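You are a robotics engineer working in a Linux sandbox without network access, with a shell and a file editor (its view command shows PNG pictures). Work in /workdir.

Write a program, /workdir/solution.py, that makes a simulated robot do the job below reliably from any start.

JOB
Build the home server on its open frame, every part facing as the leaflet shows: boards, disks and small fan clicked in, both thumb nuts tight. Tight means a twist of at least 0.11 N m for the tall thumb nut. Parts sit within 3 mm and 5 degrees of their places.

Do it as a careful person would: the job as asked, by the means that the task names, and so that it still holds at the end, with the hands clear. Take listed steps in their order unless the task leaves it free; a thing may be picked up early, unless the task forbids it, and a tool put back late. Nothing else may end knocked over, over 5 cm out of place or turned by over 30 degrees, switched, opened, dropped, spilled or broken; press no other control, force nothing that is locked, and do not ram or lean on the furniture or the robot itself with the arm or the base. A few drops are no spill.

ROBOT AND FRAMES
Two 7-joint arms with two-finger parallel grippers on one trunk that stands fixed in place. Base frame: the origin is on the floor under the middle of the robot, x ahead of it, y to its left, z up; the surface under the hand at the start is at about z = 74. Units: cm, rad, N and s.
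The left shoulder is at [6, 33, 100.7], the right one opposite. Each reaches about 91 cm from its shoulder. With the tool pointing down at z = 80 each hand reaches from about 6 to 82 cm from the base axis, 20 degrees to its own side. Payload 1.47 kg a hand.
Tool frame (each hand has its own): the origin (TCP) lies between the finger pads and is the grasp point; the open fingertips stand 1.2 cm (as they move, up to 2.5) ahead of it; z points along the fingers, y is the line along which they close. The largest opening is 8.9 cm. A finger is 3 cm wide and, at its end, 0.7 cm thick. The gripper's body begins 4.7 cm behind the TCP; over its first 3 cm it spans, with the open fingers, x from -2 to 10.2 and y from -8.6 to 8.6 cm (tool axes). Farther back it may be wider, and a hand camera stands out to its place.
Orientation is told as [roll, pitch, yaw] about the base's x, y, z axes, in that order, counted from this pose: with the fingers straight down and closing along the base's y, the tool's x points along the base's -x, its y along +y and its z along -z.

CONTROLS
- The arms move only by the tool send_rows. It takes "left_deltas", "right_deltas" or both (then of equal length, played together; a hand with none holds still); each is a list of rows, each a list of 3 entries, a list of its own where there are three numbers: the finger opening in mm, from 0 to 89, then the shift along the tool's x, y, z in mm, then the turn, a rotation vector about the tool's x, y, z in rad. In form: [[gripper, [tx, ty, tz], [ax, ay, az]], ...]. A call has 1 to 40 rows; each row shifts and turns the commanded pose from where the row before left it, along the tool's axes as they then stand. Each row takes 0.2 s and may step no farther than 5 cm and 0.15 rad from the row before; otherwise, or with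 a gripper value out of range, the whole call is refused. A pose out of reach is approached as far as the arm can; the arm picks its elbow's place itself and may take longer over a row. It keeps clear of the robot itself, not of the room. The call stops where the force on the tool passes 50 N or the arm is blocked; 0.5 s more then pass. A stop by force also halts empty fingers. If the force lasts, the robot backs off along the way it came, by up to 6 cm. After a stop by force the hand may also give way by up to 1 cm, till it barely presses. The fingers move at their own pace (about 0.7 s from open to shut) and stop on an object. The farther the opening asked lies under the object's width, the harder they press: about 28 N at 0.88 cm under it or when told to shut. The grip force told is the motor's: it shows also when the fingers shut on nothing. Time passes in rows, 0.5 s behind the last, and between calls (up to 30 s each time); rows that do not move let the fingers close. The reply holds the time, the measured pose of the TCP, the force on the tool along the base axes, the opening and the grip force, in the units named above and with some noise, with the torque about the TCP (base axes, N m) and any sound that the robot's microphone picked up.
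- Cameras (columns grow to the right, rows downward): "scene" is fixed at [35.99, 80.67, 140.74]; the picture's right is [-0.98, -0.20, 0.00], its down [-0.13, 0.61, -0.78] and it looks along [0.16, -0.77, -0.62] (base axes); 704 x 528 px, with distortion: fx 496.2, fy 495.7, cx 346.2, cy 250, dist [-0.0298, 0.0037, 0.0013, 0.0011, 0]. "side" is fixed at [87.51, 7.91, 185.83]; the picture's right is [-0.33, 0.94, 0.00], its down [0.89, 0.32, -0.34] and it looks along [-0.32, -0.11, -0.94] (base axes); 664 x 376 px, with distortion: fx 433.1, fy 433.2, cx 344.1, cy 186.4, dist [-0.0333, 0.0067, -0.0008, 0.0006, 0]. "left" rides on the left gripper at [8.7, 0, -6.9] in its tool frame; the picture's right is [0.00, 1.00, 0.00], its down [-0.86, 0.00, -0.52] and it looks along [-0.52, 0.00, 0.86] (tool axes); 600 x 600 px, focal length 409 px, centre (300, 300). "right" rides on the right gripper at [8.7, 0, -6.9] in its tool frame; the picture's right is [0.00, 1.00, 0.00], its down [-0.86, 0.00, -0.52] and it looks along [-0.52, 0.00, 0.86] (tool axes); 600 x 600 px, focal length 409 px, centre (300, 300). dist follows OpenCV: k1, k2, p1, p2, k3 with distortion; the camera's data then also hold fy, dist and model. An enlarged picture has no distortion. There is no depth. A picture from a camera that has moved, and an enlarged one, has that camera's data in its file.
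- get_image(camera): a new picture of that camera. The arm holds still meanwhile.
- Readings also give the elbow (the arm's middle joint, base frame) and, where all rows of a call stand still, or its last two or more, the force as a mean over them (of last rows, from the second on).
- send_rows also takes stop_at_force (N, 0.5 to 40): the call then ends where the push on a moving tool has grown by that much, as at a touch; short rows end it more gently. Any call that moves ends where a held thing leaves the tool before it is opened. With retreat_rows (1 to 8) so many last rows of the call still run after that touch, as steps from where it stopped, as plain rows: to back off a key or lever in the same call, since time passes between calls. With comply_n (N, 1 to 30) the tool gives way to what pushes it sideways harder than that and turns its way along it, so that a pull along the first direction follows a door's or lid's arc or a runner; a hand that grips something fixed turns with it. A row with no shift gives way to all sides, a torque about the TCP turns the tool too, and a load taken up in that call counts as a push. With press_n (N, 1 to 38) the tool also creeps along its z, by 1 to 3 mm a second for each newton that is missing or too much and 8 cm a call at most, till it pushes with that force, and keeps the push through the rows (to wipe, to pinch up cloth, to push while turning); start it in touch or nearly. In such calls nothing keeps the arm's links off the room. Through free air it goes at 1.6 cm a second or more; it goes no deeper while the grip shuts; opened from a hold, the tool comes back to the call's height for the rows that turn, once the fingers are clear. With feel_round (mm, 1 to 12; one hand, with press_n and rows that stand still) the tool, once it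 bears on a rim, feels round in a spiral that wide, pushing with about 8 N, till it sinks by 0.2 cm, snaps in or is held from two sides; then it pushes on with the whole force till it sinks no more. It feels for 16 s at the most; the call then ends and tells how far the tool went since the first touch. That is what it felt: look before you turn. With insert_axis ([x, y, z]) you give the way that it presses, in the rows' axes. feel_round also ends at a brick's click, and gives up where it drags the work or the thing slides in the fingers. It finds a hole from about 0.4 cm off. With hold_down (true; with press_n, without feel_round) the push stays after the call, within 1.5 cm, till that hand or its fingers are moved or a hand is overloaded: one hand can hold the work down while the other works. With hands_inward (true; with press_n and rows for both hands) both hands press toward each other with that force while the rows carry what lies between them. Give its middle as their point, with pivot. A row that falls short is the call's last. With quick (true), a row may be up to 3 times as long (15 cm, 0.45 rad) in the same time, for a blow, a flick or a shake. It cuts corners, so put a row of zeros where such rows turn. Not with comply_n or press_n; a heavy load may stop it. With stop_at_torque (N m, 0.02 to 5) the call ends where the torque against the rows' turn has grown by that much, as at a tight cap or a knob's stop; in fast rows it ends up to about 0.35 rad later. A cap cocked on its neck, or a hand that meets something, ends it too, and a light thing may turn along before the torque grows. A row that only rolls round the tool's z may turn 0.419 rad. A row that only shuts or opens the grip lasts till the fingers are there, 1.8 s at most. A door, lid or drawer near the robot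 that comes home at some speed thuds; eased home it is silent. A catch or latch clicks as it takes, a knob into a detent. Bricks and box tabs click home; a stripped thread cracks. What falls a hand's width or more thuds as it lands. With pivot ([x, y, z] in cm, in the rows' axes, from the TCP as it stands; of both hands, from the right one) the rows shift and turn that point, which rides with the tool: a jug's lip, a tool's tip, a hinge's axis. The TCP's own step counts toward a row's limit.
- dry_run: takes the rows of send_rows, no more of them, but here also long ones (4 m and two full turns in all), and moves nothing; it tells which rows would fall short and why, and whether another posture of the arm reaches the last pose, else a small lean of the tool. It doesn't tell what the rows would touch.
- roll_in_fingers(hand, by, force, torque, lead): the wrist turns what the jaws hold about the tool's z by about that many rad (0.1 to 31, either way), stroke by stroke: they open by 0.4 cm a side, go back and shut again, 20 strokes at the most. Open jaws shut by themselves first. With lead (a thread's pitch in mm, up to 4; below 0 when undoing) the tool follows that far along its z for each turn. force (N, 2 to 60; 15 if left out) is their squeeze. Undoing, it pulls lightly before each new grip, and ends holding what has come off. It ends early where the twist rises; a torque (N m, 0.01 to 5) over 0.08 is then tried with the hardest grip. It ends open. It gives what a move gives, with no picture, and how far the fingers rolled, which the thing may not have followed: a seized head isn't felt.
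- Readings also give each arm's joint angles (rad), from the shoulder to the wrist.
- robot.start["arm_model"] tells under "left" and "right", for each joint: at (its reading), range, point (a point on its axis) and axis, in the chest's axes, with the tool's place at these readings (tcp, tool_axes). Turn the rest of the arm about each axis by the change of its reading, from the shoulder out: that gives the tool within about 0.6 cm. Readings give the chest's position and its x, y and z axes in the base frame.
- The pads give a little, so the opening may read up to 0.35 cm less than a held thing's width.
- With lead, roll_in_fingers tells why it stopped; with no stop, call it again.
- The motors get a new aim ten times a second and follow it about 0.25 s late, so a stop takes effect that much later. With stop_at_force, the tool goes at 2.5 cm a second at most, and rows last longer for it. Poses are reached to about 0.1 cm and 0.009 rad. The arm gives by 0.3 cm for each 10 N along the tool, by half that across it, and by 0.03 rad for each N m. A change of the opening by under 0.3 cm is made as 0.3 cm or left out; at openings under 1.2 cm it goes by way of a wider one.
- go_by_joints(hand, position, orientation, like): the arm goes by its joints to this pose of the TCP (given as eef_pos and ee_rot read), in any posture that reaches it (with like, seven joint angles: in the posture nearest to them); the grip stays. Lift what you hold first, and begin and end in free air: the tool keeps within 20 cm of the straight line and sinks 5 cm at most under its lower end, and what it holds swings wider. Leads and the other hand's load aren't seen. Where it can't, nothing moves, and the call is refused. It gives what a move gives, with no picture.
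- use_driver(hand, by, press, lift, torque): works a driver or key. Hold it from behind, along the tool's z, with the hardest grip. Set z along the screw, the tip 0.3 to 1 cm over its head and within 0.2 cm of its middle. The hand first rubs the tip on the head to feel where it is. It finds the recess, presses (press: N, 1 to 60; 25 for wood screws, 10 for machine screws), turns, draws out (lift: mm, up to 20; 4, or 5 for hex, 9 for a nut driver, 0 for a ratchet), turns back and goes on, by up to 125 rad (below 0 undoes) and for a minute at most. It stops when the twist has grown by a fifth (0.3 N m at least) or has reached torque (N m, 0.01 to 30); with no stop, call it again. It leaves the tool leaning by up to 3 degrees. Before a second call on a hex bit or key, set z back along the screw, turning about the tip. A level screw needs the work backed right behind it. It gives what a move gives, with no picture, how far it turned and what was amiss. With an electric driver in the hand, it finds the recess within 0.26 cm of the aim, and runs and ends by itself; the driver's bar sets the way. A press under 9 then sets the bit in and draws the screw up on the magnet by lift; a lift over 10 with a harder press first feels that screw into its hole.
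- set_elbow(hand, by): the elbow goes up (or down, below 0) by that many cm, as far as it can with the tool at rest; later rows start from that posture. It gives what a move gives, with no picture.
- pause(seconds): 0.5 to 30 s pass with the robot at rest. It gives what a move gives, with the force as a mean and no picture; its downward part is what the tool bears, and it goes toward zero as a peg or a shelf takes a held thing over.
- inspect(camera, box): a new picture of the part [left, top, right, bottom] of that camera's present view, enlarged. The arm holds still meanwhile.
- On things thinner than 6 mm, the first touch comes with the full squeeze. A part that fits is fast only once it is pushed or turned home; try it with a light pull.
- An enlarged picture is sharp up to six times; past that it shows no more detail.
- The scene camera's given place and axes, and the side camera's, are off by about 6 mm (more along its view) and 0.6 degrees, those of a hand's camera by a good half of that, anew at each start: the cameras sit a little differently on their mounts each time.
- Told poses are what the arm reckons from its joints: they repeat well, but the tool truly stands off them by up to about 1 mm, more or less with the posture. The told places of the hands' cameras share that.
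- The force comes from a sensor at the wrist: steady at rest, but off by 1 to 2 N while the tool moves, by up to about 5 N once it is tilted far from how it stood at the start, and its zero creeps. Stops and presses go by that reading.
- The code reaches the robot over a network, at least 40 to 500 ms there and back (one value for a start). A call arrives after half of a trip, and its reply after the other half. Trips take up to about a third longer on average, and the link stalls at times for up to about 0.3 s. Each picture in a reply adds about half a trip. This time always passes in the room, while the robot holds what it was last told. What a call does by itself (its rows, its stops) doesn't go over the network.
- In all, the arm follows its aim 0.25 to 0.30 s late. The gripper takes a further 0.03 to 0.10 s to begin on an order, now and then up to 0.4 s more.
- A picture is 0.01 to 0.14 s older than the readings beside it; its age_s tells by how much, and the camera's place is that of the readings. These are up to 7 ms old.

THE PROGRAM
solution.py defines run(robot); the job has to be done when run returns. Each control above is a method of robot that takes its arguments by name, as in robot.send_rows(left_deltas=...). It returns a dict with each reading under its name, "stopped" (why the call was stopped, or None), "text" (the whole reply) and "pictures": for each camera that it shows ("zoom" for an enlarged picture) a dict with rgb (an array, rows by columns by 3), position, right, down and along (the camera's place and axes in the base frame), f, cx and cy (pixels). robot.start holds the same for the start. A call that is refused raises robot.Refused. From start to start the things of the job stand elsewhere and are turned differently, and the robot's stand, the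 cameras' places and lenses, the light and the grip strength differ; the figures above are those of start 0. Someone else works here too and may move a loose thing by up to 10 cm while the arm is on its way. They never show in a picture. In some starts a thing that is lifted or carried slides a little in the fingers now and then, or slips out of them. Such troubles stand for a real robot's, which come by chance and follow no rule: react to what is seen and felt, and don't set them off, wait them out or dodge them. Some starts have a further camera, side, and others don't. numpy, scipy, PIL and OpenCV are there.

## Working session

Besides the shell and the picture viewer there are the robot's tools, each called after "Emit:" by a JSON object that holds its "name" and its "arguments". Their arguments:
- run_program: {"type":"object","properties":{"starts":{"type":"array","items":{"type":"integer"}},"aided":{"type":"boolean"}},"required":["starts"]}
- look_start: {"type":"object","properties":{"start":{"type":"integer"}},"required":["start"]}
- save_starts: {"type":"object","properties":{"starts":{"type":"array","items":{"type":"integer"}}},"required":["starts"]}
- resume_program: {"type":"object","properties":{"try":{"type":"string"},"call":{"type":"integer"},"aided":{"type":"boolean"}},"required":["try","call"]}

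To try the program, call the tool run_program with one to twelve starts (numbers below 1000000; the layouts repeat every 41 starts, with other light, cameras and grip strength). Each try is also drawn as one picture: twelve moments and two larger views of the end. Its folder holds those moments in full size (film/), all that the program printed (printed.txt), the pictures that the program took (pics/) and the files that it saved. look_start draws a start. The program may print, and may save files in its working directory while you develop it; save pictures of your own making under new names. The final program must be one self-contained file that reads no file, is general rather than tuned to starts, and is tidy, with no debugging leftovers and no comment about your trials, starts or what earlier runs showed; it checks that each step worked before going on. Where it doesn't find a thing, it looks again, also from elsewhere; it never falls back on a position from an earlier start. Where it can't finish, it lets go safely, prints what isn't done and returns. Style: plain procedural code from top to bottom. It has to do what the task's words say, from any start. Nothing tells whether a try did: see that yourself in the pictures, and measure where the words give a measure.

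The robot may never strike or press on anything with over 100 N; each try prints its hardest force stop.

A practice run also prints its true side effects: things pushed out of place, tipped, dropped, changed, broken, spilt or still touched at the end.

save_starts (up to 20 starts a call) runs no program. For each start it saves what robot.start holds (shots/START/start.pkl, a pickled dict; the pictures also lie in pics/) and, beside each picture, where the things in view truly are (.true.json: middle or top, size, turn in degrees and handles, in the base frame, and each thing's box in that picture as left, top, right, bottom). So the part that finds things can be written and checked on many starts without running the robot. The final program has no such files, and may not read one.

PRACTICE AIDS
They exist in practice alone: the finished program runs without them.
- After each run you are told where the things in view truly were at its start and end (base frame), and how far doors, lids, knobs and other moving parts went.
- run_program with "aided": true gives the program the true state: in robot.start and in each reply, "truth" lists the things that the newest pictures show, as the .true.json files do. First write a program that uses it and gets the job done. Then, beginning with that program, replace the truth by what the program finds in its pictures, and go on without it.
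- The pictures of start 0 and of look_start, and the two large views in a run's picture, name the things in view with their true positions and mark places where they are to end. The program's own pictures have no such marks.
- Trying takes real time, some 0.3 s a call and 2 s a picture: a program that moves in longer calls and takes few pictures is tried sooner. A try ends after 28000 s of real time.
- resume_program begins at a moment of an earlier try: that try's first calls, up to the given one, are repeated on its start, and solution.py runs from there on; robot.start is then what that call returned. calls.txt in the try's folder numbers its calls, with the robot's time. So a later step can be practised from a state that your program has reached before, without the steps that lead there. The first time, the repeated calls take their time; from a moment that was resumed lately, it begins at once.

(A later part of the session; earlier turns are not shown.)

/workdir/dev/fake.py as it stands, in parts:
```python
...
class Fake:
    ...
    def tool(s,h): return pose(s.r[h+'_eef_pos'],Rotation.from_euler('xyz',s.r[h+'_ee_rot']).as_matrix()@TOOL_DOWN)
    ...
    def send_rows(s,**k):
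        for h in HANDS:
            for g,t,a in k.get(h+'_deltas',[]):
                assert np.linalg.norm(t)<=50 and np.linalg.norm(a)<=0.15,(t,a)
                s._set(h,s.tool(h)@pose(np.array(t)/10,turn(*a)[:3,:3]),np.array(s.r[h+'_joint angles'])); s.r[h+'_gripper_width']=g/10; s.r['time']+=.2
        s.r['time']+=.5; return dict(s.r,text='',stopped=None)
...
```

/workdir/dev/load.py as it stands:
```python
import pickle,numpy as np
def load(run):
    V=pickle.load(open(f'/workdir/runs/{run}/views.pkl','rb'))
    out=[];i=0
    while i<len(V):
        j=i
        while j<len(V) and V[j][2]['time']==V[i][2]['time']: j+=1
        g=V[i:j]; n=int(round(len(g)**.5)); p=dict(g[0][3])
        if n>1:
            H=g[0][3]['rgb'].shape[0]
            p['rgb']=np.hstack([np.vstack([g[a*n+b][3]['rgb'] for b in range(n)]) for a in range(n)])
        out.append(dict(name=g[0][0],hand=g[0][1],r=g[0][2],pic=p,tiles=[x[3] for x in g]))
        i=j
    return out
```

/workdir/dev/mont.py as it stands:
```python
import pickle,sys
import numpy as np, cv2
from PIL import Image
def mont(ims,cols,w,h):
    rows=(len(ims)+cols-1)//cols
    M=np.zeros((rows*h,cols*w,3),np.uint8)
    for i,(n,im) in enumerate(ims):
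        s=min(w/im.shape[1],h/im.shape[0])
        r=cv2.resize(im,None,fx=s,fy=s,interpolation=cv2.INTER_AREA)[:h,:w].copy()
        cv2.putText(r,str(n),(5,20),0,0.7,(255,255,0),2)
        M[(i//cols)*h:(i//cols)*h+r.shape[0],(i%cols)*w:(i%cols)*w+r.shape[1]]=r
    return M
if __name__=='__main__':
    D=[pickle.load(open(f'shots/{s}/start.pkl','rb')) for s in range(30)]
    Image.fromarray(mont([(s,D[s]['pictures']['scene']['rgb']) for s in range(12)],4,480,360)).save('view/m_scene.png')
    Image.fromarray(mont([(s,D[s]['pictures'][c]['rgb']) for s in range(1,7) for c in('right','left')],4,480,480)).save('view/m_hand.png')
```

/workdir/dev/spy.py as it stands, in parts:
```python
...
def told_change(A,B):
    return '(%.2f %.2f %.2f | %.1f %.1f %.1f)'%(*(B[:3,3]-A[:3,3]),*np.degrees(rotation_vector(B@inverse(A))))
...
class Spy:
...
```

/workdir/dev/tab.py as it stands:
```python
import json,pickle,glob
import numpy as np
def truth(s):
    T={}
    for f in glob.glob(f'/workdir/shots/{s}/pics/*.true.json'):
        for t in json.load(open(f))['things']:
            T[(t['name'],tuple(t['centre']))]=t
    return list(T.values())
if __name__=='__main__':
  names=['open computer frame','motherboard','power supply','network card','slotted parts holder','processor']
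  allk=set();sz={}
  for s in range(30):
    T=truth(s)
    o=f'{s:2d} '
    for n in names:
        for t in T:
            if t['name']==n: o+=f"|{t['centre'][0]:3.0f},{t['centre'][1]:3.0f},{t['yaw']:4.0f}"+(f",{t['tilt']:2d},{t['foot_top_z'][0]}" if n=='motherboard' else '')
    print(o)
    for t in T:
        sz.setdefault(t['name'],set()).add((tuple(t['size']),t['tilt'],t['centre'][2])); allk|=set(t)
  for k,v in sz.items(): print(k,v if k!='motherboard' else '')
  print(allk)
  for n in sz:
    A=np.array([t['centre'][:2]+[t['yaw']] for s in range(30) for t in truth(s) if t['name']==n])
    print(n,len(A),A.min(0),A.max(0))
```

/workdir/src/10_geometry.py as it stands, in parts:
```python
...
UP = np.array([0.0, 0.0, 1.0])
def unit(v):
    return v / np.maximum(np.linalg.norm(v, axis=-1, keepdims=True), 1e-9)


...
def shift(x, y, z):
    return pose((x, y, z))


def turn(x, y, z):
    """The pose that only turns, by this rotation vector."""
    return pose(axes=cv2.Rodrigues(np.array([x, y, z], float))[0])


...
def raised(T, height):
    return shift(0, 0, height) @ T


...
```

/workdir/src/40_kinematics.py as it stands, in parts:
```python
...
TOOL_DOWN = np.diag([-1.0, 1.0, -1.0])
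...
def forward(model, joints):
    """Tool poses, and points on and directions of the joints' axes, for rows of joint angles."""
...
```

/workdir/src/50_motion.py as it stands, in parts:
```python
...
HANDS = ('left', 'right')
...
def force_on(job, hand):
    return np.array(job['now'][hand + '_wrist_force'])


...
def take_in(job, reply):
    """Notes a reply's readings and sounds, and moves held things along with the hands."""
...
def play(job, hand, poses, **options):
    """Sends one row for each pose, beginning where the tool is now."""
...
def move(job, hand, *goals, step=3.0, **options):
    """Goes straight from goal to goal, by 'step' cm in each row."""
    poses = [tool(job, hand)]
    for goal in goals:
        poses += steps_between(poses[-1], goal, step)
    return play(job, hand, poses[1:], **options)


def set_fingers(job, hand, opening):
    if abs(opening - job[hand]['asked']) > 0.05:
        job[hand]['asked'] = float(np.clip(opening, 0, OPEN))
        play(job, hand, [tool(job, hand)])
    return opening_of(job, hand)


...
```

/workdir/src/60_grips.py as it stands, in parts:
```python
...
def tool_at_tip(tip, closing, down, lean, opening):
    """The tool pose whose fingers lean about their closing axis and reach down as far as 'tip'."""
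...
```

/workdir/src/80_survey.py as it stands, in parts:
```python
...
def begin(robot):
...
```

```bash
cd /workdir && sed -n '123,131p' runs/014_start8/calls.log | cut -c1-520; echo; sed -n '194,201p' runs/014_start20/calls.log | cut -c1-520; echo; grep -h -i "force" runs/014_start*/calls.log | grep -i "passed\|stopped by\|limit" | cut -c1-400 | head -20
```

```text
123 259.9 send_rows left {'left_deltas': 10, 'stop_at_force': 4} [61.04, 17.34, 81.85] [0.2, 0.1, 0.2] [-0.01, 0.02, 0.0] 0.0 stopped in row 9 (left hand): the force on the tool changed by as much as was asked; the commanded pose now lies on the row's line, as far along as the tool got | left joints allow a turn about the tool's z of: [4.014, -3.316] / stopped in row 9 (left hand): the force on the tool changed by as much as was asked; the commanded pose now lies on the row's line, as far along as the tool got
124 261.5 send_rows left {'left_deltas': 4, 'press_n': 12, 'insert_axis': [-0.0, -0.0, 1.0], 'comply_n': 2} [61.07, 17.22, 81.81] [-1.6, 0.2, 11.4] [-0.08, 0.12, -0.02] 0.0 None | left joints allow a turn about the tool's z of: [4.014, -3.316]
125 263.0 send_rows left {'left_deltas': 4, 'press_n': 22, 'insert_axis': [-0.0, -0.0, 1.0], 'comply_n': 2} [61.06, 17.16, 81.79] [-2.9, 0.2, 20.8] [0.04, 0.19, 0.01] 0.0 None | left joints allow a turn about the tool's z of: [4.014, -3.316]
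126 264.6 send_rows left {'left_deltas': 4, 'press_n': 30, 'insert_axis': [-0.0, -0.0, 1.0], 'comply_n': 2} [61.05, 17.04, 81.76] [-1.3, -0.5, 28.4] [0.03, 0.08, 0.06] 0.0 None | left joints allow a turn about the tool's z of: [4.014, -3.316]
127 265.9 send_rows left {'left_deltas': 4, 'press_n': 38, 'insert_axis': [-0.01, -0.0, 1.0], 'comply_n': 2} [61.21, 16.97, 81.73] [-0.8, 0.3, 3.2] [-0.02, 0.13, -0.01] 0.0 stopped in row 4 (left hand): the force on the tool passed its limit at 84 N (the readings are from after the stop); the commanded pose is now the measured one | left joints allow a turn about the tool's z of: [4.014, -3.316] / stops so far: 1, the hardest at 84 N / stopped in row 4 (left hand): the force on the tool passed its limit at 84 N (th
128 267.5 send_rows left {'left_deltas': 4, 'press_n': 38, 'insert_axis': [-0.0, -0.0, 1.0], 'comply_n': 2} [61.41, 16.47, 81.67] [-5.4, -1.6, 31.8] [-0.03, 0.5, 0.05] 0.0 None | left joints allow a turn about the tool's z of: [4.014, -3.316] / stops so far: 1, the hardest at 84 N
129 269.4 send_rows left {'left_deltas': 18, 'stop_at_force': 7} [61.52, 16.39, 81.84] [-0.6, -0.5, 4.3] [0.0, 0.15, 0.02] 0.0 stopped in row 6 (left hand): the force on the tool changed by as much as was asked; the commanded pose now lies on the row's line, as far along as the tool got | left joints allow a turn about the tool's z of: [4.014, -3.142] / stops so far: 1, the hardest at 84 N / stopped in row 6 (left hand): the force on the tool changed by as much as was asked; the commanded pose now lies on the row's
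130 272.0 send_rows left {'left_deltas': 9} [61.43, 16.61, 88.55] [0.7, 0.3, -0.5] [-0.04, 0.09, -0.02] 0.0 None | left joints allow a turn about the tool's z of: [4.014, -3.142] / stops so far: 1, the hardest at 84 N
131 274.7 send_rows left {'left_deltas': 9} [66.63, 9.91, 111.83] [0.4, 0.3, 0.3] [-0.05, 0.07, -0.04] 0.0 None | left joints allow a turn about the tool's z of: [3.665, -2.618] / stops so far: 1, the hardest at 84 N

194 362.3 send_rows left {'left_deltas': 10, 'stop_at_force': 4} [62.05, -0.83, 81.89] [-0.1, 0.0, 0.3] [0.01, -0.04, 0.0] 0.0 stopped in row 8 (left hand): the force on the tool changed by as much as was asked; the commanded pose now lies on the row's line, as far along as the tool got | left joints allow a turn about the tool's z of: [4.014, -2.793] / stopped in row 8 (left hand): the force on the tool changed by as much as was asked; the commanded pose now lies on the row's line, as far along as the tool got
195 363.6 send_rows left {'left_deltas': 4, 'press_n': 12, 'insert_axis': [0.0, -0.0, 1.0], 'comply_n': 2} [62.04, -0.92, 81.88] [-3.3, 1.1, 12.7] [0.08, 0.2, -0.01] 0.0 None | left joints allow a turn about the tool's z of: [4.014, -2.793]
196 365.0 send_rows left {'left_deltas': 4, 'press_n': 22, 'insert_axis': [-0.0, -0.0, 1.0], 'comply_n': 2} [62.04, -0.94, 81.87] [-2.9, 1.2, 20.3] [0.12, 0.17, 0.02] 0.0 None | left joints allow a turn about the tool's z of: [4.014, -2.793]
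197 366.4 send_rows left {'left_deltas': 4, 'press_n': 30, 'insert_axis': [-0.0, -0.01, 1.0], 'comply_n': 2} [62.04, -1.2, 81.82] [-2.5, -0.5, 28.1] [0.05, 0.14, -0.14] 0.0 None | left joints allow a turn about the tool's z of: [4.014, -2.793]
198 367.7 send_rows left {'left_deltas': 4, 'press_n': 38, 'insert_axis': [-0.01, -0.01, 1.0], 'comply_n': 2} [62.11, -1.26, 81.77] [-0.8, -0.6, 2.2] [0.1, 0.06, 0.0] 0.0 stopped in row 4 (left hand): the force on the tool passed its limit at 89 N (the readings are from after the stop); the commanded pose is now the measured one | left joints allow a turn about the tool's z of: [4.014, -2.793] / stops so far: 1, the hardest at 89 N / stopped in row 4 (left hand): the force on the tool passed its limit at 89 N (the 
199 369.1 send_rows left {'left_deltas': 4, 'press_n': 38, 'insert_axis': [-0.0, -0.02, 1.0], 'comply_n': 2} [62.37, -1.99, 82.06] [-1.1, -0.6, -1.7] [0.12, -0.21, -0.01] 0.0 stopped in row 4 (left hand): the force on the tool passed its limit at 51 N (the readings are from after the stop); the commanded pose is now the measured one | left joints allow a turn about the tool's z of: [4.014, -2.793] / stops so far: 2, the hardest at 89 N / stopped in row 4 (left hand): the force on the tool passed its limit at 51 N (
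200 373.3 send_rows left {'left_deltas': 18, 'stop_at_force': 7} [62.33, -1.88, 79.96] [0.0, -0.4, -0.7] [0.05, 0.01, 0.01] 0.0 None | left joints allow a turn about the tool's z of: [4.014, -2.793] / stops so far: 2, the hardest at 89 N
201 375.5 send_rows left {'left_deltas': 8} [62.27, -1.71, 86.93] [-0.1, -0.2, -0.5] [0.03, 0.0, 0.01] 0.0 None | left joints allow a turn about the tool's z of: [4.014, -2.793] / stops so far: 2, the hardest at 89 N

198 367.7 send_rows left {'left_deltas': 4, 'press_n': 38, 'insert_axis': [-0.01, -0.01, 1.0], 'comply_n': 2} [62.11, -1.26, 81.77] [-0.8, -0.6, 2.2] [0.1, 0.06, 0.0] 0.0 stopped in row 4 (left hand): the force on the tool passed its limit at 89 N (the readings are from after the stop); the commanded pose is now the measured one | left joints allow a turn about the tool's z of: [4.014, -2.793] / s
199 369.1 send_rows left {'left_deltas': 4, 'press_n': 38, 'insert_axis': [-0.0, -0.02, 1.0], 'comply_n': 2} [62.37, -1.99, 82.06] [-1.1, -0.6, -1.7] [0.12, -0.21, -0.01] 0.0 stopped in row 4 (left hand): the force on the tool passed its limit at 51 N (the readings are from after the stop); the commanded pose is now the measured one | left joints allow a turn about the tool's z of: [4.014, -2.793]
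595 1593.9 send_rows right {'right_deltas': 8} [64.56, 6.0, 85.23] [-0.5, -0.4, 2.2] [0.05, 0.04, 0.0] 0.0 stopped in row 4 (right hand): the force on the tool passed its limit at 50 N (the readings are from after the stop); the commanded pose is now the measured one | right joints allow a turn about the tool's z of: [5.76, -1.047] / stops so far: 1, the hardest at 50 N / stopped in row 4 (right h
469 1047.0 send_rows left {'left_deltas': 4, 'press_n': 38, 'insert_axis': [-0.0, -0.0, 1.0], 'comply_n': 2} [49.87, 1.11, 81.78] [0.3, 0.1, 0.6] [-0.02, 0.06, -0.01] 0.0 stopped in row 3 (left hand): the force on the tool passed its limit at 56 N (the readings are from after the stop); the commanded pose is now the measured one | left joints allow a turn about the tool's z of: [4.363, -3.142] / s
127 265.9 send_rows left {'left_deltas': 4, 'press_n': 38, 'insert_axis': [-0.01, -0.0, 1.0], 'comply_n': 2} [61.21, 16.97, 81.73] [-0.8, 0.3, 3.2] [-0.02, 0.13, -0.01] 0.0 stopped in row 4 (left hand): the force on the tool passed its limit at 84 N (the readings are from after the stop); the commanded pose is now the measured one | left joints allow a turn about the tool's z of: [4.014, -3.316] /
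```

```bash
cd /workdir && ls runs/014_start8 | head -30; cat runs/014_start8/printed.txt; sed -n '125,130p' runs/014_start8/calls.txt | cut -c1-400
```

```text
c050.pkl
c077.pkl
c099.pkl
c1004.pkl
c1034.pkl
c1055.pkl
c1079.pkl
c193.pkl
c222.pkl
c246.pkl
c287.pkl
c345.pkl
c375.pkl
c938.pkl
calls.log
calls.txt
film
film.png
log.txt
pics
printed.txt
s052_see_board.jpg
s058_hold_board.jpg
s061_seat_board.jpg
s063_seat_board.jpg
s081_see_processor.jpg
s085_hold_processor.jpg
s090_seat_processor.jpg
s092_seat_processor.jpg
s099_in_processor.jpg
Mishap: the memory did not click.
Mishap: the card cannot be brought to its place.
Mishap: the card cannot be brought to its place.
Mishap: the right arm did not get through (None).
Mishap: the card cannot be brought to its place.
Mishap: the fingers touched something on their way to the card.
Mishap: the disk is not to be seen.
left: []
125 263.0 s send_rows
126 264.6 s send_rows
127 265.9 s send_rows
128 267.5 s send_rows
129 269.4 s send_rows
130 272.0 s send_rows
```

```bash
cd /workdir && sed -n '140,147p' runs/014_start5/calls.log | cut -c1-220; cat dev/build.py; cat dev/ed.py; cat > solution.py <<'EOF'
import numpy as np, pickle
from scipy.spatial.transform import Rotation
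np.set_printoptions(precision=2,suppress=True,linewidth=200)
def run(robot):
    h='left'; D=np.diag([-1.,1,-1]); log=[]
    def axes(r): return Rotation.from_euler('xyz',r[h+'_ee_rot']).as_matrix()@D
    r=robot.start; R=axes(r); total=np.zeros(3)
    def step(d,n=2):
        nonlocal total
        total=total+d
        r=robot.send_rows(left_deltas=[[0,list(10*R.T@np.array(d)/n),[0,0,0]]]*n+[[0,[0,0,0],[0,0,0]]]*3)
        log.append((total.copy(),{k:v for k,v in r.items() if k.startswith(h)}))
        print(total,np.array(r[h+'_eef_pos'])-p0,r[h+'_ee_rot'],r[h+'_wrist_force'],r[h+'_moment'],r['stopped'],[l for l in r['text'].split('\n') if l.startswith('heard')])
        return r
    p0=np.array(r[h+'_eef_pos'])
    r=step(np.array([0,0,0.]))
    radial=(p0-[6,33,0])*[1,1,0]; radial/=np.linalg.norm(radial)
    for force in (6,12,18,24,29,33,37,41,44):
        F=np.array(r[h+'_wrist_force']); p=np.array(r[h+'_eef_pos'])
        d=-0.03*(force-F[2])*np.array([0,0,1.])-0.010*(force-F[2])*radial+(0.015*F+0.7*(p0-p))*[1,1,0]
        r=step(d)
        if 'heard' in r['text']: break
    r=step(-total,4)
    pickle.dump(log,open('log.pkl','wb'))
EOF
```

```text
140 302.3 send_rows left {'left_deltas': 1} [49.88, 1.75, 80.97] [-0.4, -2.3, 0.6] [-0.02, -0.03, -0.01] 1.68 None | left joints allow a turn about the tool's z of: [1.222, -6.283]
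141 304.9 send_rows left {'left_deltas': 9} [49.76, 1.86, 87.38] [0.1, -0.1, -0.2] [0.01, 0.0, -0.01] 1.68 None | left joints allow a turn about the tool's z of: [0.524, -6.109]
142 306.2 send_rows left {'left_deltas': 1} [49.75, 1.89, 87.36] [0.0, -0.3, -0.1] [0.04, -0.01, 0.0] 0.0 None | left joints allow a turn about the tool's z of: [0.524, -6.109]
143 307.5 send_rows left {'left_deltas': 2} [49.68, 1.97, 84.17] [0.1, -0.1, 0.4] [0.01, 0.0, 0.0] 0.0 None | left joints allow a turn about the tool's z of: [0.524, -6.283]
144 309.1 send_rows left {'left_deltas': 4, 'stop_at_force': 5} [49.75, 1.95, 82.64] [-0.1, -0.1, 0.1] [0.02, -0.02, 0.0] 0.0 None | left joints allow a turn about the tool's z of: [1.222, -6.283]
145 311.7 send_rows left {'left_deltas': 10, 'stop_at_force': 4} [49.77, 1.85, 81.87] [0.1, 0.1, 0.8] [-0.01, 0.03, -0.01] 0.0 stopped in row 9 (left hand): the force on the tool changed by as much as was asked; the comm
146 313.3 send_rows left {'left_deltas': 4, 'press_n': 12, 'insert_axis': [0.0, -0.0, 1.0], 'comply_n': 2} [49.79, 1.75, 81.86] [-1.9, 1.2, 11.1] [0.06, 0.15, 0.0] 0.0 None | left joints allow a turn about the tool's z o
147 315.0 send_rows left {'left_deltas': 4, 'press_n': 22, 'insert_axis': [0.0, -0.0, 1.0], 'comply_n': 2} [49.78, 1.72, 81.84] [-2.8, 1.1, 21.3] [0.07, 0.13, -0.03] 0.0 None | left joints allow a turn about the tool's z
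#!/usr/bin/env python3
# usage: build.py [tail files | checkpoint.pkl ...]  -> /workdir/solution.py ; no arguments: the final program
import glob,sys,base64,zlib
s=''.join(open(f).read() for f in sorted(glob.glob('/workdir/src/*.py')))
if len(sys.argv)==1: s=''.join(l for l in s.splitlines(True) if not l.rstrip().endswith('#D'))
else: s+='\n\n'+open('/workdir/dev/spy.py').read()
for f in sys.argv[1:]:
    if f.endswith('.pkl'): s+='\nSAVED=%r\n'%base64.b64encode(zlib.compress(open(f,'rb').read()))
    elif f!='dev': s+='\n\n'+open(f).read()
open('/workdir/solution.py','w').write(s); compile(s,'solution.py','exec'); print(len(s.splitlines()),'lines')
def sub(f,*pairs):
    p='/workdir/src/'+f if '/' not in f else f; s=open(p).read()
    for a,b in zip(pairs[::2],pairs[1::2]):
        assert s.count(a)==1,(f,a,s.count(a)); s=s.replace(a,b)
    open(p,'w').write(s)
def between(f,a,b,new):
    p='/workdir/src/'+f; s=open(p).read(); i=s.index(a); j=s.index(b,i) if b else len(s)
    open(p,'w').write(s[:i]+new+s[j:])
```

Emit:
{"name": "resume_program", "arguments": {"try": "014_start5", "call": 145}}

```text
start 5: the program ran to its end; ended at 333 s after 11 calls; force stops 0; side effects: none; picture: runs/015_start5/film.png
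truly, at the start (base frame, cm): open computer frame middle [50.8, 4.0, 75.7], turned -90.0 degrees; processor middle [32.6, 17.9, 75.3], turned -113.0 degrees; copper cooler middle [36.4, 36.4, 75.8], turned -94.0 degrees; large case fan middle [50.0, -26.0, 78.0], turned -72.0 degrees; large case fan middle [67.2, -25.5, 78.0], turned -117.0 degrees; power supply middle [72.0, -7.9, 78.1], turned 163.0 degrees; motherboard middle [55.8, 42.7, 77.1], turned 133.0 degrees; small orange fan middle [39.3, 51.4, 74.7], turned 7.0 degrees; tall thumb nut middle [36.6, 1.9, 74.8], turned 179.0 degrees; tall thumb nut middle [33.5, 9.3, 74.8], turned -175.0 degrees; red memory stick middle [35.7, -17.1, 76.3], turned -88.0 degrees; blue disk middle [36.2, -29.6, 78.1], turned -88.0 degrees; red memory stick middle [35.8, -21.3, 76.3], turned -88.0 degrees; blue disk middle [36.4, -33.8, 78.1], turned -88.0 degrees; network card middle [56.2, -40.0, 74.7], turned 70.0 degrees; slotted parts holder middle [36.0, -25.4, 75.2], turned -88.0 degrees
truly, at the end (base frame, cm): open computer frame middle [50.8, 4.0, 75.7], turned -90.0 degrees; processor middle [50.8, 9.8, 76.5], turned -90.0 degrees; copper cooler middle [36.4, 36.4, 75.8], turned -94.0 degrees; large case fan middle [50.0, -26.0, 78.0], turned -72.0 degrees; large case fan middle [67.2, -25.5, 78.0], turned -117.0 degrees; power supply middle [72.0, -7.9, 78.1], turned 163.0 degrees; motherboard middle [48.6, 9.0, 77.3], turned -90.0 degrees; small orange fan middle [39.3, 51.4, 74.7], turned 7.0 degrees; tall thumb nut middle [36.6, 1.9, 74.8], turned 179.0 degrees; tall thumb nut middle [33.5, 9.3, 74.8], turned -175.0 degrees; red memory stick middle [49.8, 1.9, 77.6], turned -90.0 degrees; blue disk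 middle [36.2, -29.7, 78.1], turned -88.0 degrees; red memory stick middle [49.8, 4.3, 77.6], turned -90.0 degrees; blue disk middle [36.4, -33.9, 78.1], turned -88.0 degrees; network card middle [56.2, -40.0, 74.7], turned 70.0 degrees; black foam pad middle [32.6, 17.9, 74.5], turned -113.0 degrees
[0. 0. 0.] [0.   0.01 0.  ] [0.005, -0.002, -0.003] [0.1, -0.1, 0.4] [0.01, 0.02, 0.0] None []
[-0.04  0.02 -0.17] [-0.04  0.   -0.01] [0.003, -0.004, -0.003] [0.1, -0.1, 3.2] [0.0, -0.01, -0.01] None []
[-0.09  0.07 -0.43] [-0.01  0.   -0.01] [0.002, -0.005, -0.004] [-0.8, -0.1, 6.0] [-0.03, -0.01, 0.0] None []
[-0.19  0.14 -0.79] [-0.02 -0.04 -0.02] [0.002, -0.007, -0.003] [-2.1, 0.5, 12.5] [0.05, 0.12, 0.02] None []
[-0.3   0.24 -1.14] [-0.04 -0.01 -0.03] [-0.002, -0.01, -0.003] [-1.7, 0.0, 16.4] [0.04, 0.09, 0.01] None []
[-0.4   0.32 -1.52] [-0.05 -0.04 -0.04] [-0.005, -0.012, -0.003] [-2.9, 0.2, 22.0] [0.11, 0.13, 0.02] None []
[-0.5   0.42 -1.85] [-0.06 -0.03 -0.06] [-0.007, -0.016, -0.004] [-3.6, 0.2, 26.4] [0.08, 0.18, 0.01] None []
[-0.6   0.5  -2.16] [-0.07 -0.05 -0.07] [-0.009, -0.018, -0.004] [-4.1, 0.7, 30.9] [0.11, 0.21, 0.0] None []
[-0.69  0.61 -2.47] [-0.07 -0.01 -0.08] [-0.014, -0.017, -0.003] [-2.7, -0.1, 34.0] [0.04, 0.32, -0.01] None []
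[-0.76  0.67 -2.77] [-0.04  0.12 -0.15] [-0.016, -0.012, -0.003] [-2.7, 1.9, 38.3] [0.05, 0.59, -0.04] None ['heard: snap']
[0. 0. 0.] [-0.02  0.07 -0.02] [0.005, -0.002, -0.004] [-0.1, 0.0, 0.2] [0.0, -0.02, 0.0] None []
```

```bash
cd /workdir && cat > dev/e3.py <<'EOF'
def run(robot):
    job=begin(Spy(robot)); log=[]
    for h,place,lean,yaw in [('left',(46,26.5),0,0),('left',(66,20),0,1.5),('left',(66,20),35,0),('right',(58,-15.5),0,0),('right',(58,-15.5),30,0.3)]:
        Rz=turn(0,0,yaw)[:3,:3]
        goal=None
        for s in (1,-1):
            g=tool_at_tip(np.array([*place,74.]),Rz@[0,1,0],-UP,np.radians(lean*s),0)
            if g[0,2]>=-1e-6: goal=g
        set_fingers(job,h,0)
        move(job,h,raised(tool(job,h),max(100-tool(job,h)[2,3],0.1)))
        move(job,h,raised(goal,20),raised(goal,3))
        move(job,h,raised(goal,-1.5),step=0.2,stop_at_force=4)
        r=play(job,h,[tool(job,h)]*4); T0=tool(job,h); total=np.zeros(3)
        rad=unit((T0[:3,3]-job[h]['model']['points'][0])*[1,1,0])
        log.append((h,T0,total.copy(),{k:v for k,v in r.items() if k.startswith(h)}))
        for d in [-0.6*(UP+.35*rad)]*3+[np.array(v) for v in([.2,0,0],[-.4,0,0],[.2,.2,0],[0,-.4,0],[0,.2,0])]:
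            total=total+d
            r=take_in(job,robot.send_rows(**{h+'_deltas':[[0,list(5*T0[:3,:3].T@d),[0,0,0]]]*2+[[0,[0,0,0],[0,0,0]]]*3}))
            log.append((h,T0,total.copy(),{k:v for k,v in r.items() if k.startswith(h)}))
            print(h,total,told_change(T0,tool(job,h)),force_on(job,h),r[h+'_moment'],r['stopped'])
            if r['stopped']: break
        move(job,h,raised(tool(job,h),26))
        if (h,lean)==('left',35): move(job,h,shift(-20,25,0)@tool(job,h))
    pickle.dump((log,{h:job[h]['model'] for h in HANDS}),open('log.pkl','wb'))
EOF
python3 dev/build.py dev/e3.py; grep -n "def begin" -A22 src/*.py
```

```text
1888 lines
src/80_survey.py:28:def begin(robot):
src/80_survey.py-29-    job = dict(robot=robot, now={}, things=[], clicks=0, grips={kind: grips_on(kind) for kind in GRIP_PLACES},
src/80_survey.py-30-               frame=thing('frame'), loose=[thing(kind) for kind in STOCK])
src/80_survey.py-31-    for hand in HANDS:
src/80_survey.py-32-        job[hand] = dict(model=arm_model(robot.start, hand), held=None, asked=OPEN, mount=np.eye(4))
src/80_survey.py-33-    take_in(job, robot.start)
src/80_survey.py-34-    for hand in HANDS:
src/80_survey.py-35-        told = robot.start['pictures'][hand]
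src/80_survey.py-36-        job[hand].update(camera=inverse(tool(job, hand)) @ camera_pose(told),
src/80_survey.py-37-                         lens=dict(f=told['f'], centre=np.array([told['cx'], told['cy']])))
src/80_survey.py-38-    set_bounds(job, 25, -55, 65)
src/80_survey.py-39-    return job
src/80_survey.py-40-
src/80_survey.py-41-
src/80_survey.py-42-def survey_views(job, aside=0.0):
src/80_survey.py-43-    """Pictures of the whole table from high up, with the headings turned aside by this angle."""
src/80_survey.py-44-    views = []
src/80_survey.py-45-    for hand, side in zip(HANDS, (1, -1)):
src/80_survey.py-46-        for (x, y), heading, slant, distance in SURVEY:
src/80_survey.py-47-            T = aimed(job, hand, np.array([x, side * y, TABLE]), distance, side * np.radians(heading) + aside, np.radians(slant))
src/80_survey.py-48-            if postures(job[hand]['model'], [T])[1][0] and room_for(job, hand, [T], job['bounds'])[0] > 1.5:
src/80_survey.py-49-                travel(job, hand, T)
src/80_survey.py-50-                views.append(picture(job, hand))
```

Emit:
{"name": "run_program", "arguments": {"starts": [5]}}

```text
start 5: the program ran to its end; ended at 141 s after 64 calls; force stops 1, the hardest at 52 N; side effects: none; picture: runs/016_start5/film.png
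truly, at the start (base frame, cm): open computer frame middle [50.8, 4.0, 75.7], turned -90.0 degrees; processor middle [32.6, 17.9, 75.3], turned -113.0 degrees; copper cooler middle [36.4, 36.4, 75.8], turned -94.0 degrees; large case fan middle [50.0, -26.0, 78.0], turned -72.0 degrees; large case fan middle [67.2, -25.5, 78.0], turned -117.0 degrees; power supply middle [72.0, -7.9, 78.1], turned 163.0 degrees; motherboard middle [55.8, 42.7, 77.1], turned 133.0 degrees; small orange fan middle [39.3, 51.4, 74.7], turned 7.0 degrees; tall thumb nut middle [36.6, 1.9, 74.8], turned 179.0 degrees; tall thumb nut middle [33.5, 9.3, 74.8], turned -175.0 degrees; red memory stick middle [35.7, -17.1, 76.3], turned -88.0 degrees; blue disk middle [36.2, -29.6, 78.1], turned -88.0 degrees; red memory stick middle [35.8, -21.3, 76.3], turned -88.0 degrees; blue disk middle [36.4, -33.8, 78.1], turned -88.0 degrees; network card middle [56.2, -40.0, 74.7], turned 70.0 degrees; slotted parts holder middle [36.0, -25.4, 75.2], turned -88.0 degrees
truly, at the end (base frame, cm): open computer frame middle [50.8, 4.0, 75.7], turned -90.0 degrees; processor middle [32.6, 17.9, 75.3], turned -113.0 degrees; copper cooler middle [36.4, 36.4, 75.8], turned -94.0 degrees; large case fan middle [50.0, -26.0, 78.0], turned -72.0 degrees; large case fan middle [67.2, -25.5, 78.0], turned -117.0 degrees; power supply middle [72.0, -7.9, 78.1], turned 163.0 degrees; motherboard middle [55.8, 42.7, 77.1], turned 133.0 degrees; small orange fan middle [39.3, 51.4, 74.7], turned 7.0 degrees; tall thumb nut middle [36.6, 1.9, 74.8], turned 179.0 degrees; tall thumb nut middle [33.5, 9.3, 74.8], turned -175.0 degrees; red memory stick middle [35.7, -17.1, 76.3], turned -88.0 degrees; blue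 disk middle [36.2, -29.6, 78.1], turned -88.0 degrees; red memory stick middle [35.8, -21.3, 76.3], turned -88.0 degrees; blue disk middle [36.4, -33.8, 78.1], turned -88.0 degrees; network card middle [56.2, -40.0, 74.7], turned 70.0 degrees; pink foam pad middle [53.2, 36.7, 74.7], turned -86.0 degrees
3 -1.8 ] (-0.03 0.00 -0.01 | -0.2 -1.0 -0.1) [-2.  -0.3 25.4] [0.02, 0.14, 0.01] None
left [-0.21  0.05 -0.6 ] (-0.04 0.00 -0.01 | -0.2 -0.5 -0.0) [-1.3 -0.9  8.2] [0.08, -0.07, 0.07] None
left [-0.41  0.09 -1.2 ] (-0.09 0.00 -0.03 | -0.3 -1.0 -0.0) [-1.9 -0.2 15.6] [0.11, -0.06, 0.04] None
left [-0.62  0.14 -1.8 ] (-0.11 0.01 -0.04 | -0.5 -1.4 0.1) [-3.2 -0.1 23.5] [0.09, -0.09, 0.04] None
left [-0.42  0.14 -1.8 ] (-0.09 0.01 -0.04 | -0.5 -1.1 -0.0) [-7.5  0.2 25.3] [0.11, 0.04, 0.06] None
left [-0.82  0.14 -1.8 ] (-0.12 0.01 -0.04 | -0.5 -1.6 0.1) [-0.4  0.1 22.2] [0.13, -0.16, 0.03] None
left [-0.62  0.34 -1.8 ] (-0.11 0.02 -0.04 | -0.6 -1.4 -0.0) [-4.  -1.9 23.6] [0.06, -0.04, 0.11] None
left [-0.62 -0.06 -1.8 ] (-0.11 0.00 -0.04 | -0.3 -1.4 0.1) [-3.5  2.  23.9] [0.16, -0.06, 0.01] None
left [-0.62  0.14 -1.8 ] (-0.11 0.01 -0.04 | -0.5 -1.4 0.1) [-3.2 -0.3 23.4] [0.11, -0.1, 0.09] None
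right [-0.2  -0.07 -0.6 ] (0.00 0.01 0.00 | 0.1 -0.1 0.0) [-1.  -1.4  9.2] [0.01, 0.15, 0.03] None
right [-0.4  -0.13 -1.2 ] (0.01 0.01 -0.01 | 0.1 0.1 0.0) [-3.9 -2.1 18.9] [-0.01, 0.26, 0.04] None
right [-0.6 -0.2 -1.8] (0.00 0.00 -0.01 | 0.3 -0.0 0.0) [-4.1 -1.6 27.6] [-0.05, 0.46, 0.03] None
right [-0.4 -0.2 -1.8] (0.01 0.00 -0.01 | 0.2 0.1 0.0) [-8.9 -2.8 30.2] [0.0, 0.45, 0.03] None
right [-0.8 -0.2 -1.8] (-0.01 0.00 -0.01 | 0.3 -0.2 -0.1) [-0.7 -2.1 26. ] [-0.02, 0.39, 0.06] None
right [-0.6 -0.  -1.8] (0.00 0.01 -0.01 | 0.1 -0.0 -0.1) [-4.3 -4.4 28. ] [-0.05, 0.46, 0.1] None
right [-0.6 -0.4 -1.8] (0.00 0.00 -0.01 | 0.4 -0.1 -0.1) [-4.8 -0.5 27.6] [0.06, 0.47, -0.03] None
right [-0.6 -0.2 -1.8] (0.00 0.00 -0.01 | 0.3 -0.0 -0.1) [-4.1 -1.5 27.6] [-0.02, 0.47, 0.02] None
right [-0.2  -0.07 -0.6 ] (-0.02 0.00 0.00 | 0.1 -0.5 -0.0) [-1.1 -1.1 11.1] [-0.03, 0.12, 0.02] None
right [-0.4  -0.13 -1.2 ] (-0.05 -0.01 -0.01 | 0.1 -1.0 -0.0) [ 0.3 -0.4 20.5] [-0.09, 0.11, -0.03] None
right [-0.6 -0.2 -1.8] (-0.06 -0.01 -0.01 | 0.2 -1.4 0.0) [-1.3 -1.8 31.7] [-0.09, 0.15, -0.03] None
right [-0.4 -0.2 -1.8] (-0.05 -0.01 -0.01 | 0.2 -1.1 0.1) [-5.  -2.8 33.8] [-0.14, 0.31, -0.05] None
right [-0.8 -0.2 -1.8] (-0.09 0.00 -0.03 | 0.3 -1.7 0.0) [ 2.8 -0.5 29.9] [-0.08, 0.06, 0.0] None
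right [-0.6 -0.  -1.8] (-0.07 0.01 -0.03 | -0.0 -1.4 0.0) [-2.1 -4.2 32.5] [-0.19, 0.14, 0.04] None
right [-0.6 -0.4 -1.8] (-0.08 -0.01 -0.03 | 0.3 -1.5 0.1) [-0.4  1.3 30.8] [-0.05, 0.13, -0.11] None
right [-0.6 -0.2 -1.8] (-0.08 0.00 -0.03 | 0.2 -1.4 0.1) [-1.3 -1.3 31.5] [-0.11, 0.13, -0.01] None
```

```bash
cd /workdir && cat > dev/c1.py <<'EOF'
from lib import *
from scipy.optimize import nnls
log,models=pickle.load(open('/workdir/runs/016_start5/log.pkl','rb'))
A=[];b=[];meta=[]
for h,T0,total,r in log:
    if not total.any(): F0=np.array(r[h+'_wrist_force']); M0=np.array(r[h+'_moment']); continue
    q=np.array(r[h+'_joint angles']); T,P,ax=forward(models[h],q[None])
    Jv=np.cross(ax[0],T[0,:3,3]-P[0]); Jw=ax[0]
    F=np.array(r[h+'_wrist_force'])-F0; M=np.array(r[h+'_moment'])-M0
    if F[2]<3: continue
    tau=Jv@F+Jw@M*100
    e=np.array(r[h+'_eef_pos'])-T0[:3,3]-total
    R=Rotation.from_euler('xyz',r[h+'_ee_rot']).as_matrix()@TOOL_DOWN
    er=Rotation.from_matrix(R@T0[:3,:3].T).as_rotvec()
    A.append(np.vstack([Jv.T*tau,20*Jw.T*tau])); b.append(np.r_[e,20*er]); meta.append((h,F,Jv))
x,res=nnls(np.vstack(A),np.concatenate(b)); print(x*1e5,res/np.sqrt(len(b)*6))
for a,y,m in list(zip(A,b,meta))[::3]: print(m[0],m[1],y,a@x-y)
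for m in meta[::8]: print(m[2].T@(m[2]*x[:,None]))
EOF
cd dev && python3 c1.py; head -12 ../runs/016_start5/printed.txt; grep limit ../runs/016_start5/calls.log | cut -c1-200
```

```text
[ 1.481  2.18   1.754  0.302  0.     0.    32.39 ] 0.2349146491504589
left [-2.2  1.8 15.7] [ 0.207 -0.034  0.59   0.04  -0.02   0.   ] [-0.059  0.091 -0.413  0.048 -0.088 -0.029]
left [-3.2  1.   5.7] [ 0.332 -0.111  1.8    0.1    0.04   0.   ] [-0.304  0.132 -1.759 -0.074 -0.065 -0.005]
left [-1.8 -0.5 25.1] [ 0.586 -0.133  1.79  -0.065 -0.336 -0.   ] [ 0.151  0.125 -0.099 -0.204 -0.182  0.106]
left [-1.5 -3.1 25.2] [ 0.586 -0.333  1.79  -0.108 -0.373 -0.02 ] [ 0.113  0.079 -0.079 -0.204 -0.143  0.111]
left [-0.4 -0.1  8.1] [ 0.165 -0.045  0.59  -0.065 -0.16  -0.006] [ 0.097 -0.017  0.03  -0.038 -0.033  0.032]
left [-6.6  1.  25.2] [ 0.325 -0.125  1.76  -0.178 -0.381 -0.007] [ 0.393 -0.025 -0.034 -0.09  -0.153  0.06 ]
left [-2.6  2.8 23.8] [ 0.505  0.065  1.76  -0.112 -0.48   0.039] [ 0.295  0.096 -0.028 -0.099 -0.064  0.07 ]
right [-3.9 -2.  19. ] [0.408 0.143 1.19  0.04  0.02  0.   ] [ 0.111 -0.034 -0.088  0.144 -0.392 -0.021]
right [-0.7 -2.  26.1] [ 0.787  0.2    1.79   0.1   -0.08  -0.019] [ 0.033 -0.095 -0.127  0.169 -0.487 -0.033]
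right [-4.1 -1.4 27.7] [ 0.597  0.2    1.79   0.1   -0.    -0.02 ] [ 0.162  0.062 -0.123  0.185 -0.561 -0.005]
right [-2.  -2.2 31.7] [ 0.537  0.191  1.79   0.06  -0.484  0.009] [ 0.101  0.019 -0.466 -0.177 -0.087  0.113]
right [-2.8 -4.6 32.5] [ 0.527  0.011  1.77  -0.011 -0.485  0.008] [ 0.173  0.007 -0.443 -0.169 -0.106  0.113]
[[ 0.013  0.01   0.011]
 [ 0.01   0.064 -0.002]
 [ 0.011 -0.002  0.013]]
[[0.02  0.021 0.031]
 [0.021 0.102 0.003]
 [0.031 0.003 0.07 ]]
[[ 0.022  0.022  0.034]
 [ 0.022  0.12  -0.005]
 [ 0.034 -0.005  0.078]]
[[ 0.027 -0.026  0.031]
 [-0.026  0.098  0.011]
 [ 0.031  0.011  0.067]]
[[ 0.023 -0.027  0.02 ]
 [-0.027  0.094  0.012]
 [ 0.02   0.012  0.044]]
left [-0.21  0.03 -0.6 ] (0.00 0.00 -0.01 | 0.1 -0.1 0.0) [-2.4  1.9 16.1] [0.03, 0.17, 0.0] None
left [-0.41  0.07 -1.2 ] (0.00 -0.01 -0.01 | 0.2 -0.1 0.0) [-5.3  2.6 32.2] [0.04, 0.34, 0.04] None
left [-0.62  0.1  -1.8 ] (-0.01 -0.01 -0.01 | 0.2 -0.1 0.0) [-7.5  3.3 48.3] [0.06, 0.54, 0.07] None
left [-0.42  0.1  -1.8 ] (-0.09 -0.01 0.00 | 0.3 0.1 0.0) [-3.4  1.1  6.1] [0.03, -0.02, 0.01] stopped in row 3 (left hand): the force on the tool passed its limit at 52 N (the readings are from after the stop); the commanded pose is now the measured one
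left [-0.21  0.04 -0.6 ] (0.00 0.00 0.00 | -0.1 -0.3 -0.0) [-0.6  0.3  8.4] [0.0, 0.06, 0.01] None
left [-0.41  0.09 -1.2 ] (-0.01 0.00 -0.01 | -0.2 -0.6 -0.0) [-1.5 -0.3 16.6] [0.01, 0.1, 0.04] None
left [-0.62  0.13 -1.8 ] (-0.03 0.00 -0.01 | -0.2 -1.0 -0.0) [-1.7 -0.3 25.3] [0.03, 0.17, 0.02] None
left [-0.42  0.13 -1.8 ] (-0.01 0.00 -0.01 | -0.2 -0.6 -0.0) [-7.2 -0.3 27.3] [0.07, 0.26, 0.04] None
left [-0.82  0.13 -1.8 ] (-0.05 0.00 0.00 | -0.2 -1.4 -0.1) [ 2.7  0.  23.4] [-0.02, 0.01, 0.04] None
left [-0.62  0.33 -1.8 ] (-0.03 0.00 -0.01 | -0.3 -1.1 -0.1) [-1.4 -2.9 25.4] [0.07, 0.1, 0.1] None
left [-0.62 -0.07 -1.8 ] (-0.02 0.00 -0.01 | -0.2 -0.9 -0.0) [-3.  1. 26.] [0.03, 0.2, -0.03] None
left [-0.62  0.13 -1.8 ] (-0.03 0.00 -0.01 | -0.2 -1.0 -0.1) [-2.  -0.3 25.4] [0.02, 0.14, 0.01] None
```

```bash
cd /workdir/dev && sed -i 's/if F\[2\]<3: continue/if F[2]<7: continue/' c1.py && python3 c1.py && cat >> c1.py <<'EOF'
print('translation only, force only')
A2=[m[2].T*(m[2]@m[1]) for m in meta]; b2=[y[:3] for y in b]
x,res=nnls(np.vstack(A2),np.concatenate(b2)); print(x*1e5,res/np.sqrt(len(b)*3))
for xs in (x,np.array([1,2,1,1.5,2,2,0])*1e-5):
  print(xs,np.sqrt(np.mean([(a@xs-y)**2 for a,y in zip(A2,b2)],0)))
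for a,y,m in list(zip(A2,b2,meta))[::3]: print(m[0],m[1],y,a@x-y)
EOF
python3 c1.py | sed -n '/translation/,$p'
```

```text
[ 1.481  2.173  1.752  0.31   0.     0.    32.377] 0.2035988570766182
left [-2.2  1.8 15.7] [ 0.207 -0.034  0.59   0.04  -0.02   0.   ] [-0.058  0.091 -0.413  0.048 -0.088 -0.028]
left [-0.7  0.1  8.2] [ 0.205 -0.044  0.6   -0.047 -0.097 -0.   ] [ 0.039  0.065 -0.047 -0.036 -0.073  0.038]
left [-7.3 -0.5 27.1] [ 0.406 -0.133  1.79  -0.054 -0.197 -0.   ] [ 0.284  0.016 -0.135 -0.226 -0.304  0.088]
left [-3.1  0.8 25.8] [ 0.596  0.067  1.79  -0.063 -0.316 -0.   ] [ 0.162  0.021 -0.088 -0.192 -0.207  0.1  ]
left [-1.   0.6 15.5] [ 0.32  -0.09   1.17  -0.114 -0.34  -0.   ] [ 0.191  0.059 -0.002 -0.052 -0.024  0.047]
left [ 0.5  0.9 22.1] [ 0.695 -0.125  1.76  -0.177 -0.561  0.033] [ 0.081  0.137 -0.027 -0.062  0.017  0.05 ]
left [-2.3  0.5 23.3] [ 0.505 -0.125  1.76  -0.177 -0.481  0.033] [ 0.242  0.028 -0.032 -0.096 -0.057  0.05 ]
right [-4.1 -1.5 27.7] [0.597 0.2   1.79  0.1   0.    0.   ] [ 0.166  0.051 -0.132  0.183 -0.559 -0.022]
right [-4.3 -4.3 28.1] [ 0.597  0.01   1.79   0.04  -0.    -0.04 ] [ 0.24  -0.012 -0.137  0.216 -0.564 -0.02 ]
right [-1.8 -1.5 11.1] [ 0.179  0.067  0.6    0.02  -0.182 -0.   ] [ 0.036 -0.025 -0.166 -0.067 -0.007  0.039]
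right [-5.7 -3.2 33.8] [ 0.347  0.191  1.79   0.063 -0.378  0.03 ] [ 0.268  0.044 -0.465 -0.172 -0.188  0.093]
right [-1.1  0.9 30.8] [ 0.517  0.391  1.77   0.121 -0.507  0.04 ] [ 0.045  0.068 -0.431 -0.176 -0.05   0.115]
[[ 0.014  0.01   0.011]
 [ 0.01   0.064 -0.002]
 [ 0.011 -0.002  0.013]]
[[0.02  0.021 0.032]
 [0.021 0.102 0.003]
 [0.032 0.003 0.071]]
[[ 0.022  0.022  0.034]
 [ 0.022  0.12  -0.005]
 [ 0.034 -0.005  0.078]]
[[ 0.028 -0.026  0.031]
 [-0.026  0.098  0.011]
 [ 0.031  0.011  0.067]]
[[ 0.024 -0.027  0.02 ]
 [-0.027  0.094  0.012]
 [ 0.02   0.012  0.044]]
translation only, force only
[       0.948        2.378        1.678        0.153        0.           0.    66268908.949] 0.21545975947794732
[  0.      0.      0.      0.      0.      0.    662.689] [0.185 0.073 0.316]
[0. 0. 0. 0. 0. 0. 0.] [0.489 0.254 0.283]
left [-2.2  1.8 15.7] [ 0.207 -0.034  0.59 ] [-0.078  0.098 -0.411]
left [-0.7  0.1  8.2] [ 0.205 -0.044  0.6  ] [ 0.04   0.052 -0.017]
left [-7.3 -0.5 27.1] [ 0.406 -0.133  1.79 ] [ 0.294 -0.001 -0.024]
left [-3.1  0.8 25.8] [0.596 0.067 1.79 ] [ 0.165 -0.019  0.009]
left [-1.   0.6 15.5] [ 0.32 -0.09  1.17] [0.197 0.028 0.072]
left [ 0.5  0.9 22.1] [ 0.695 -0.125  1.76 ] [0.08  0.079 0.066]
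left [-2.3  0.5 23.3] [ 0.505 -0.125  1.76 ] [ 0.25  -0.017  0.071]
right [-4.1 -1.5 27.7] [0.597 0.2   1.79 ] [0.193 0.056 0.035]
right [-4.3 -4.3 28.1] [0.597 0.01  1.79 ] [0.251 0.016 0.031]
right [-1.8 -1.5 11.1] [0.179 0.067 0.6  ] [ 0.033 -0.025 -0.146]
right [-5.7 -3.2 33.8] [0.347 0.191 1.79 ] [ 0.265  0.058 -0.393]
right [-1.1  0.9 30.8] [0.517 0.391 1.77 ] [ 0.038  0.068 -0.379]
```

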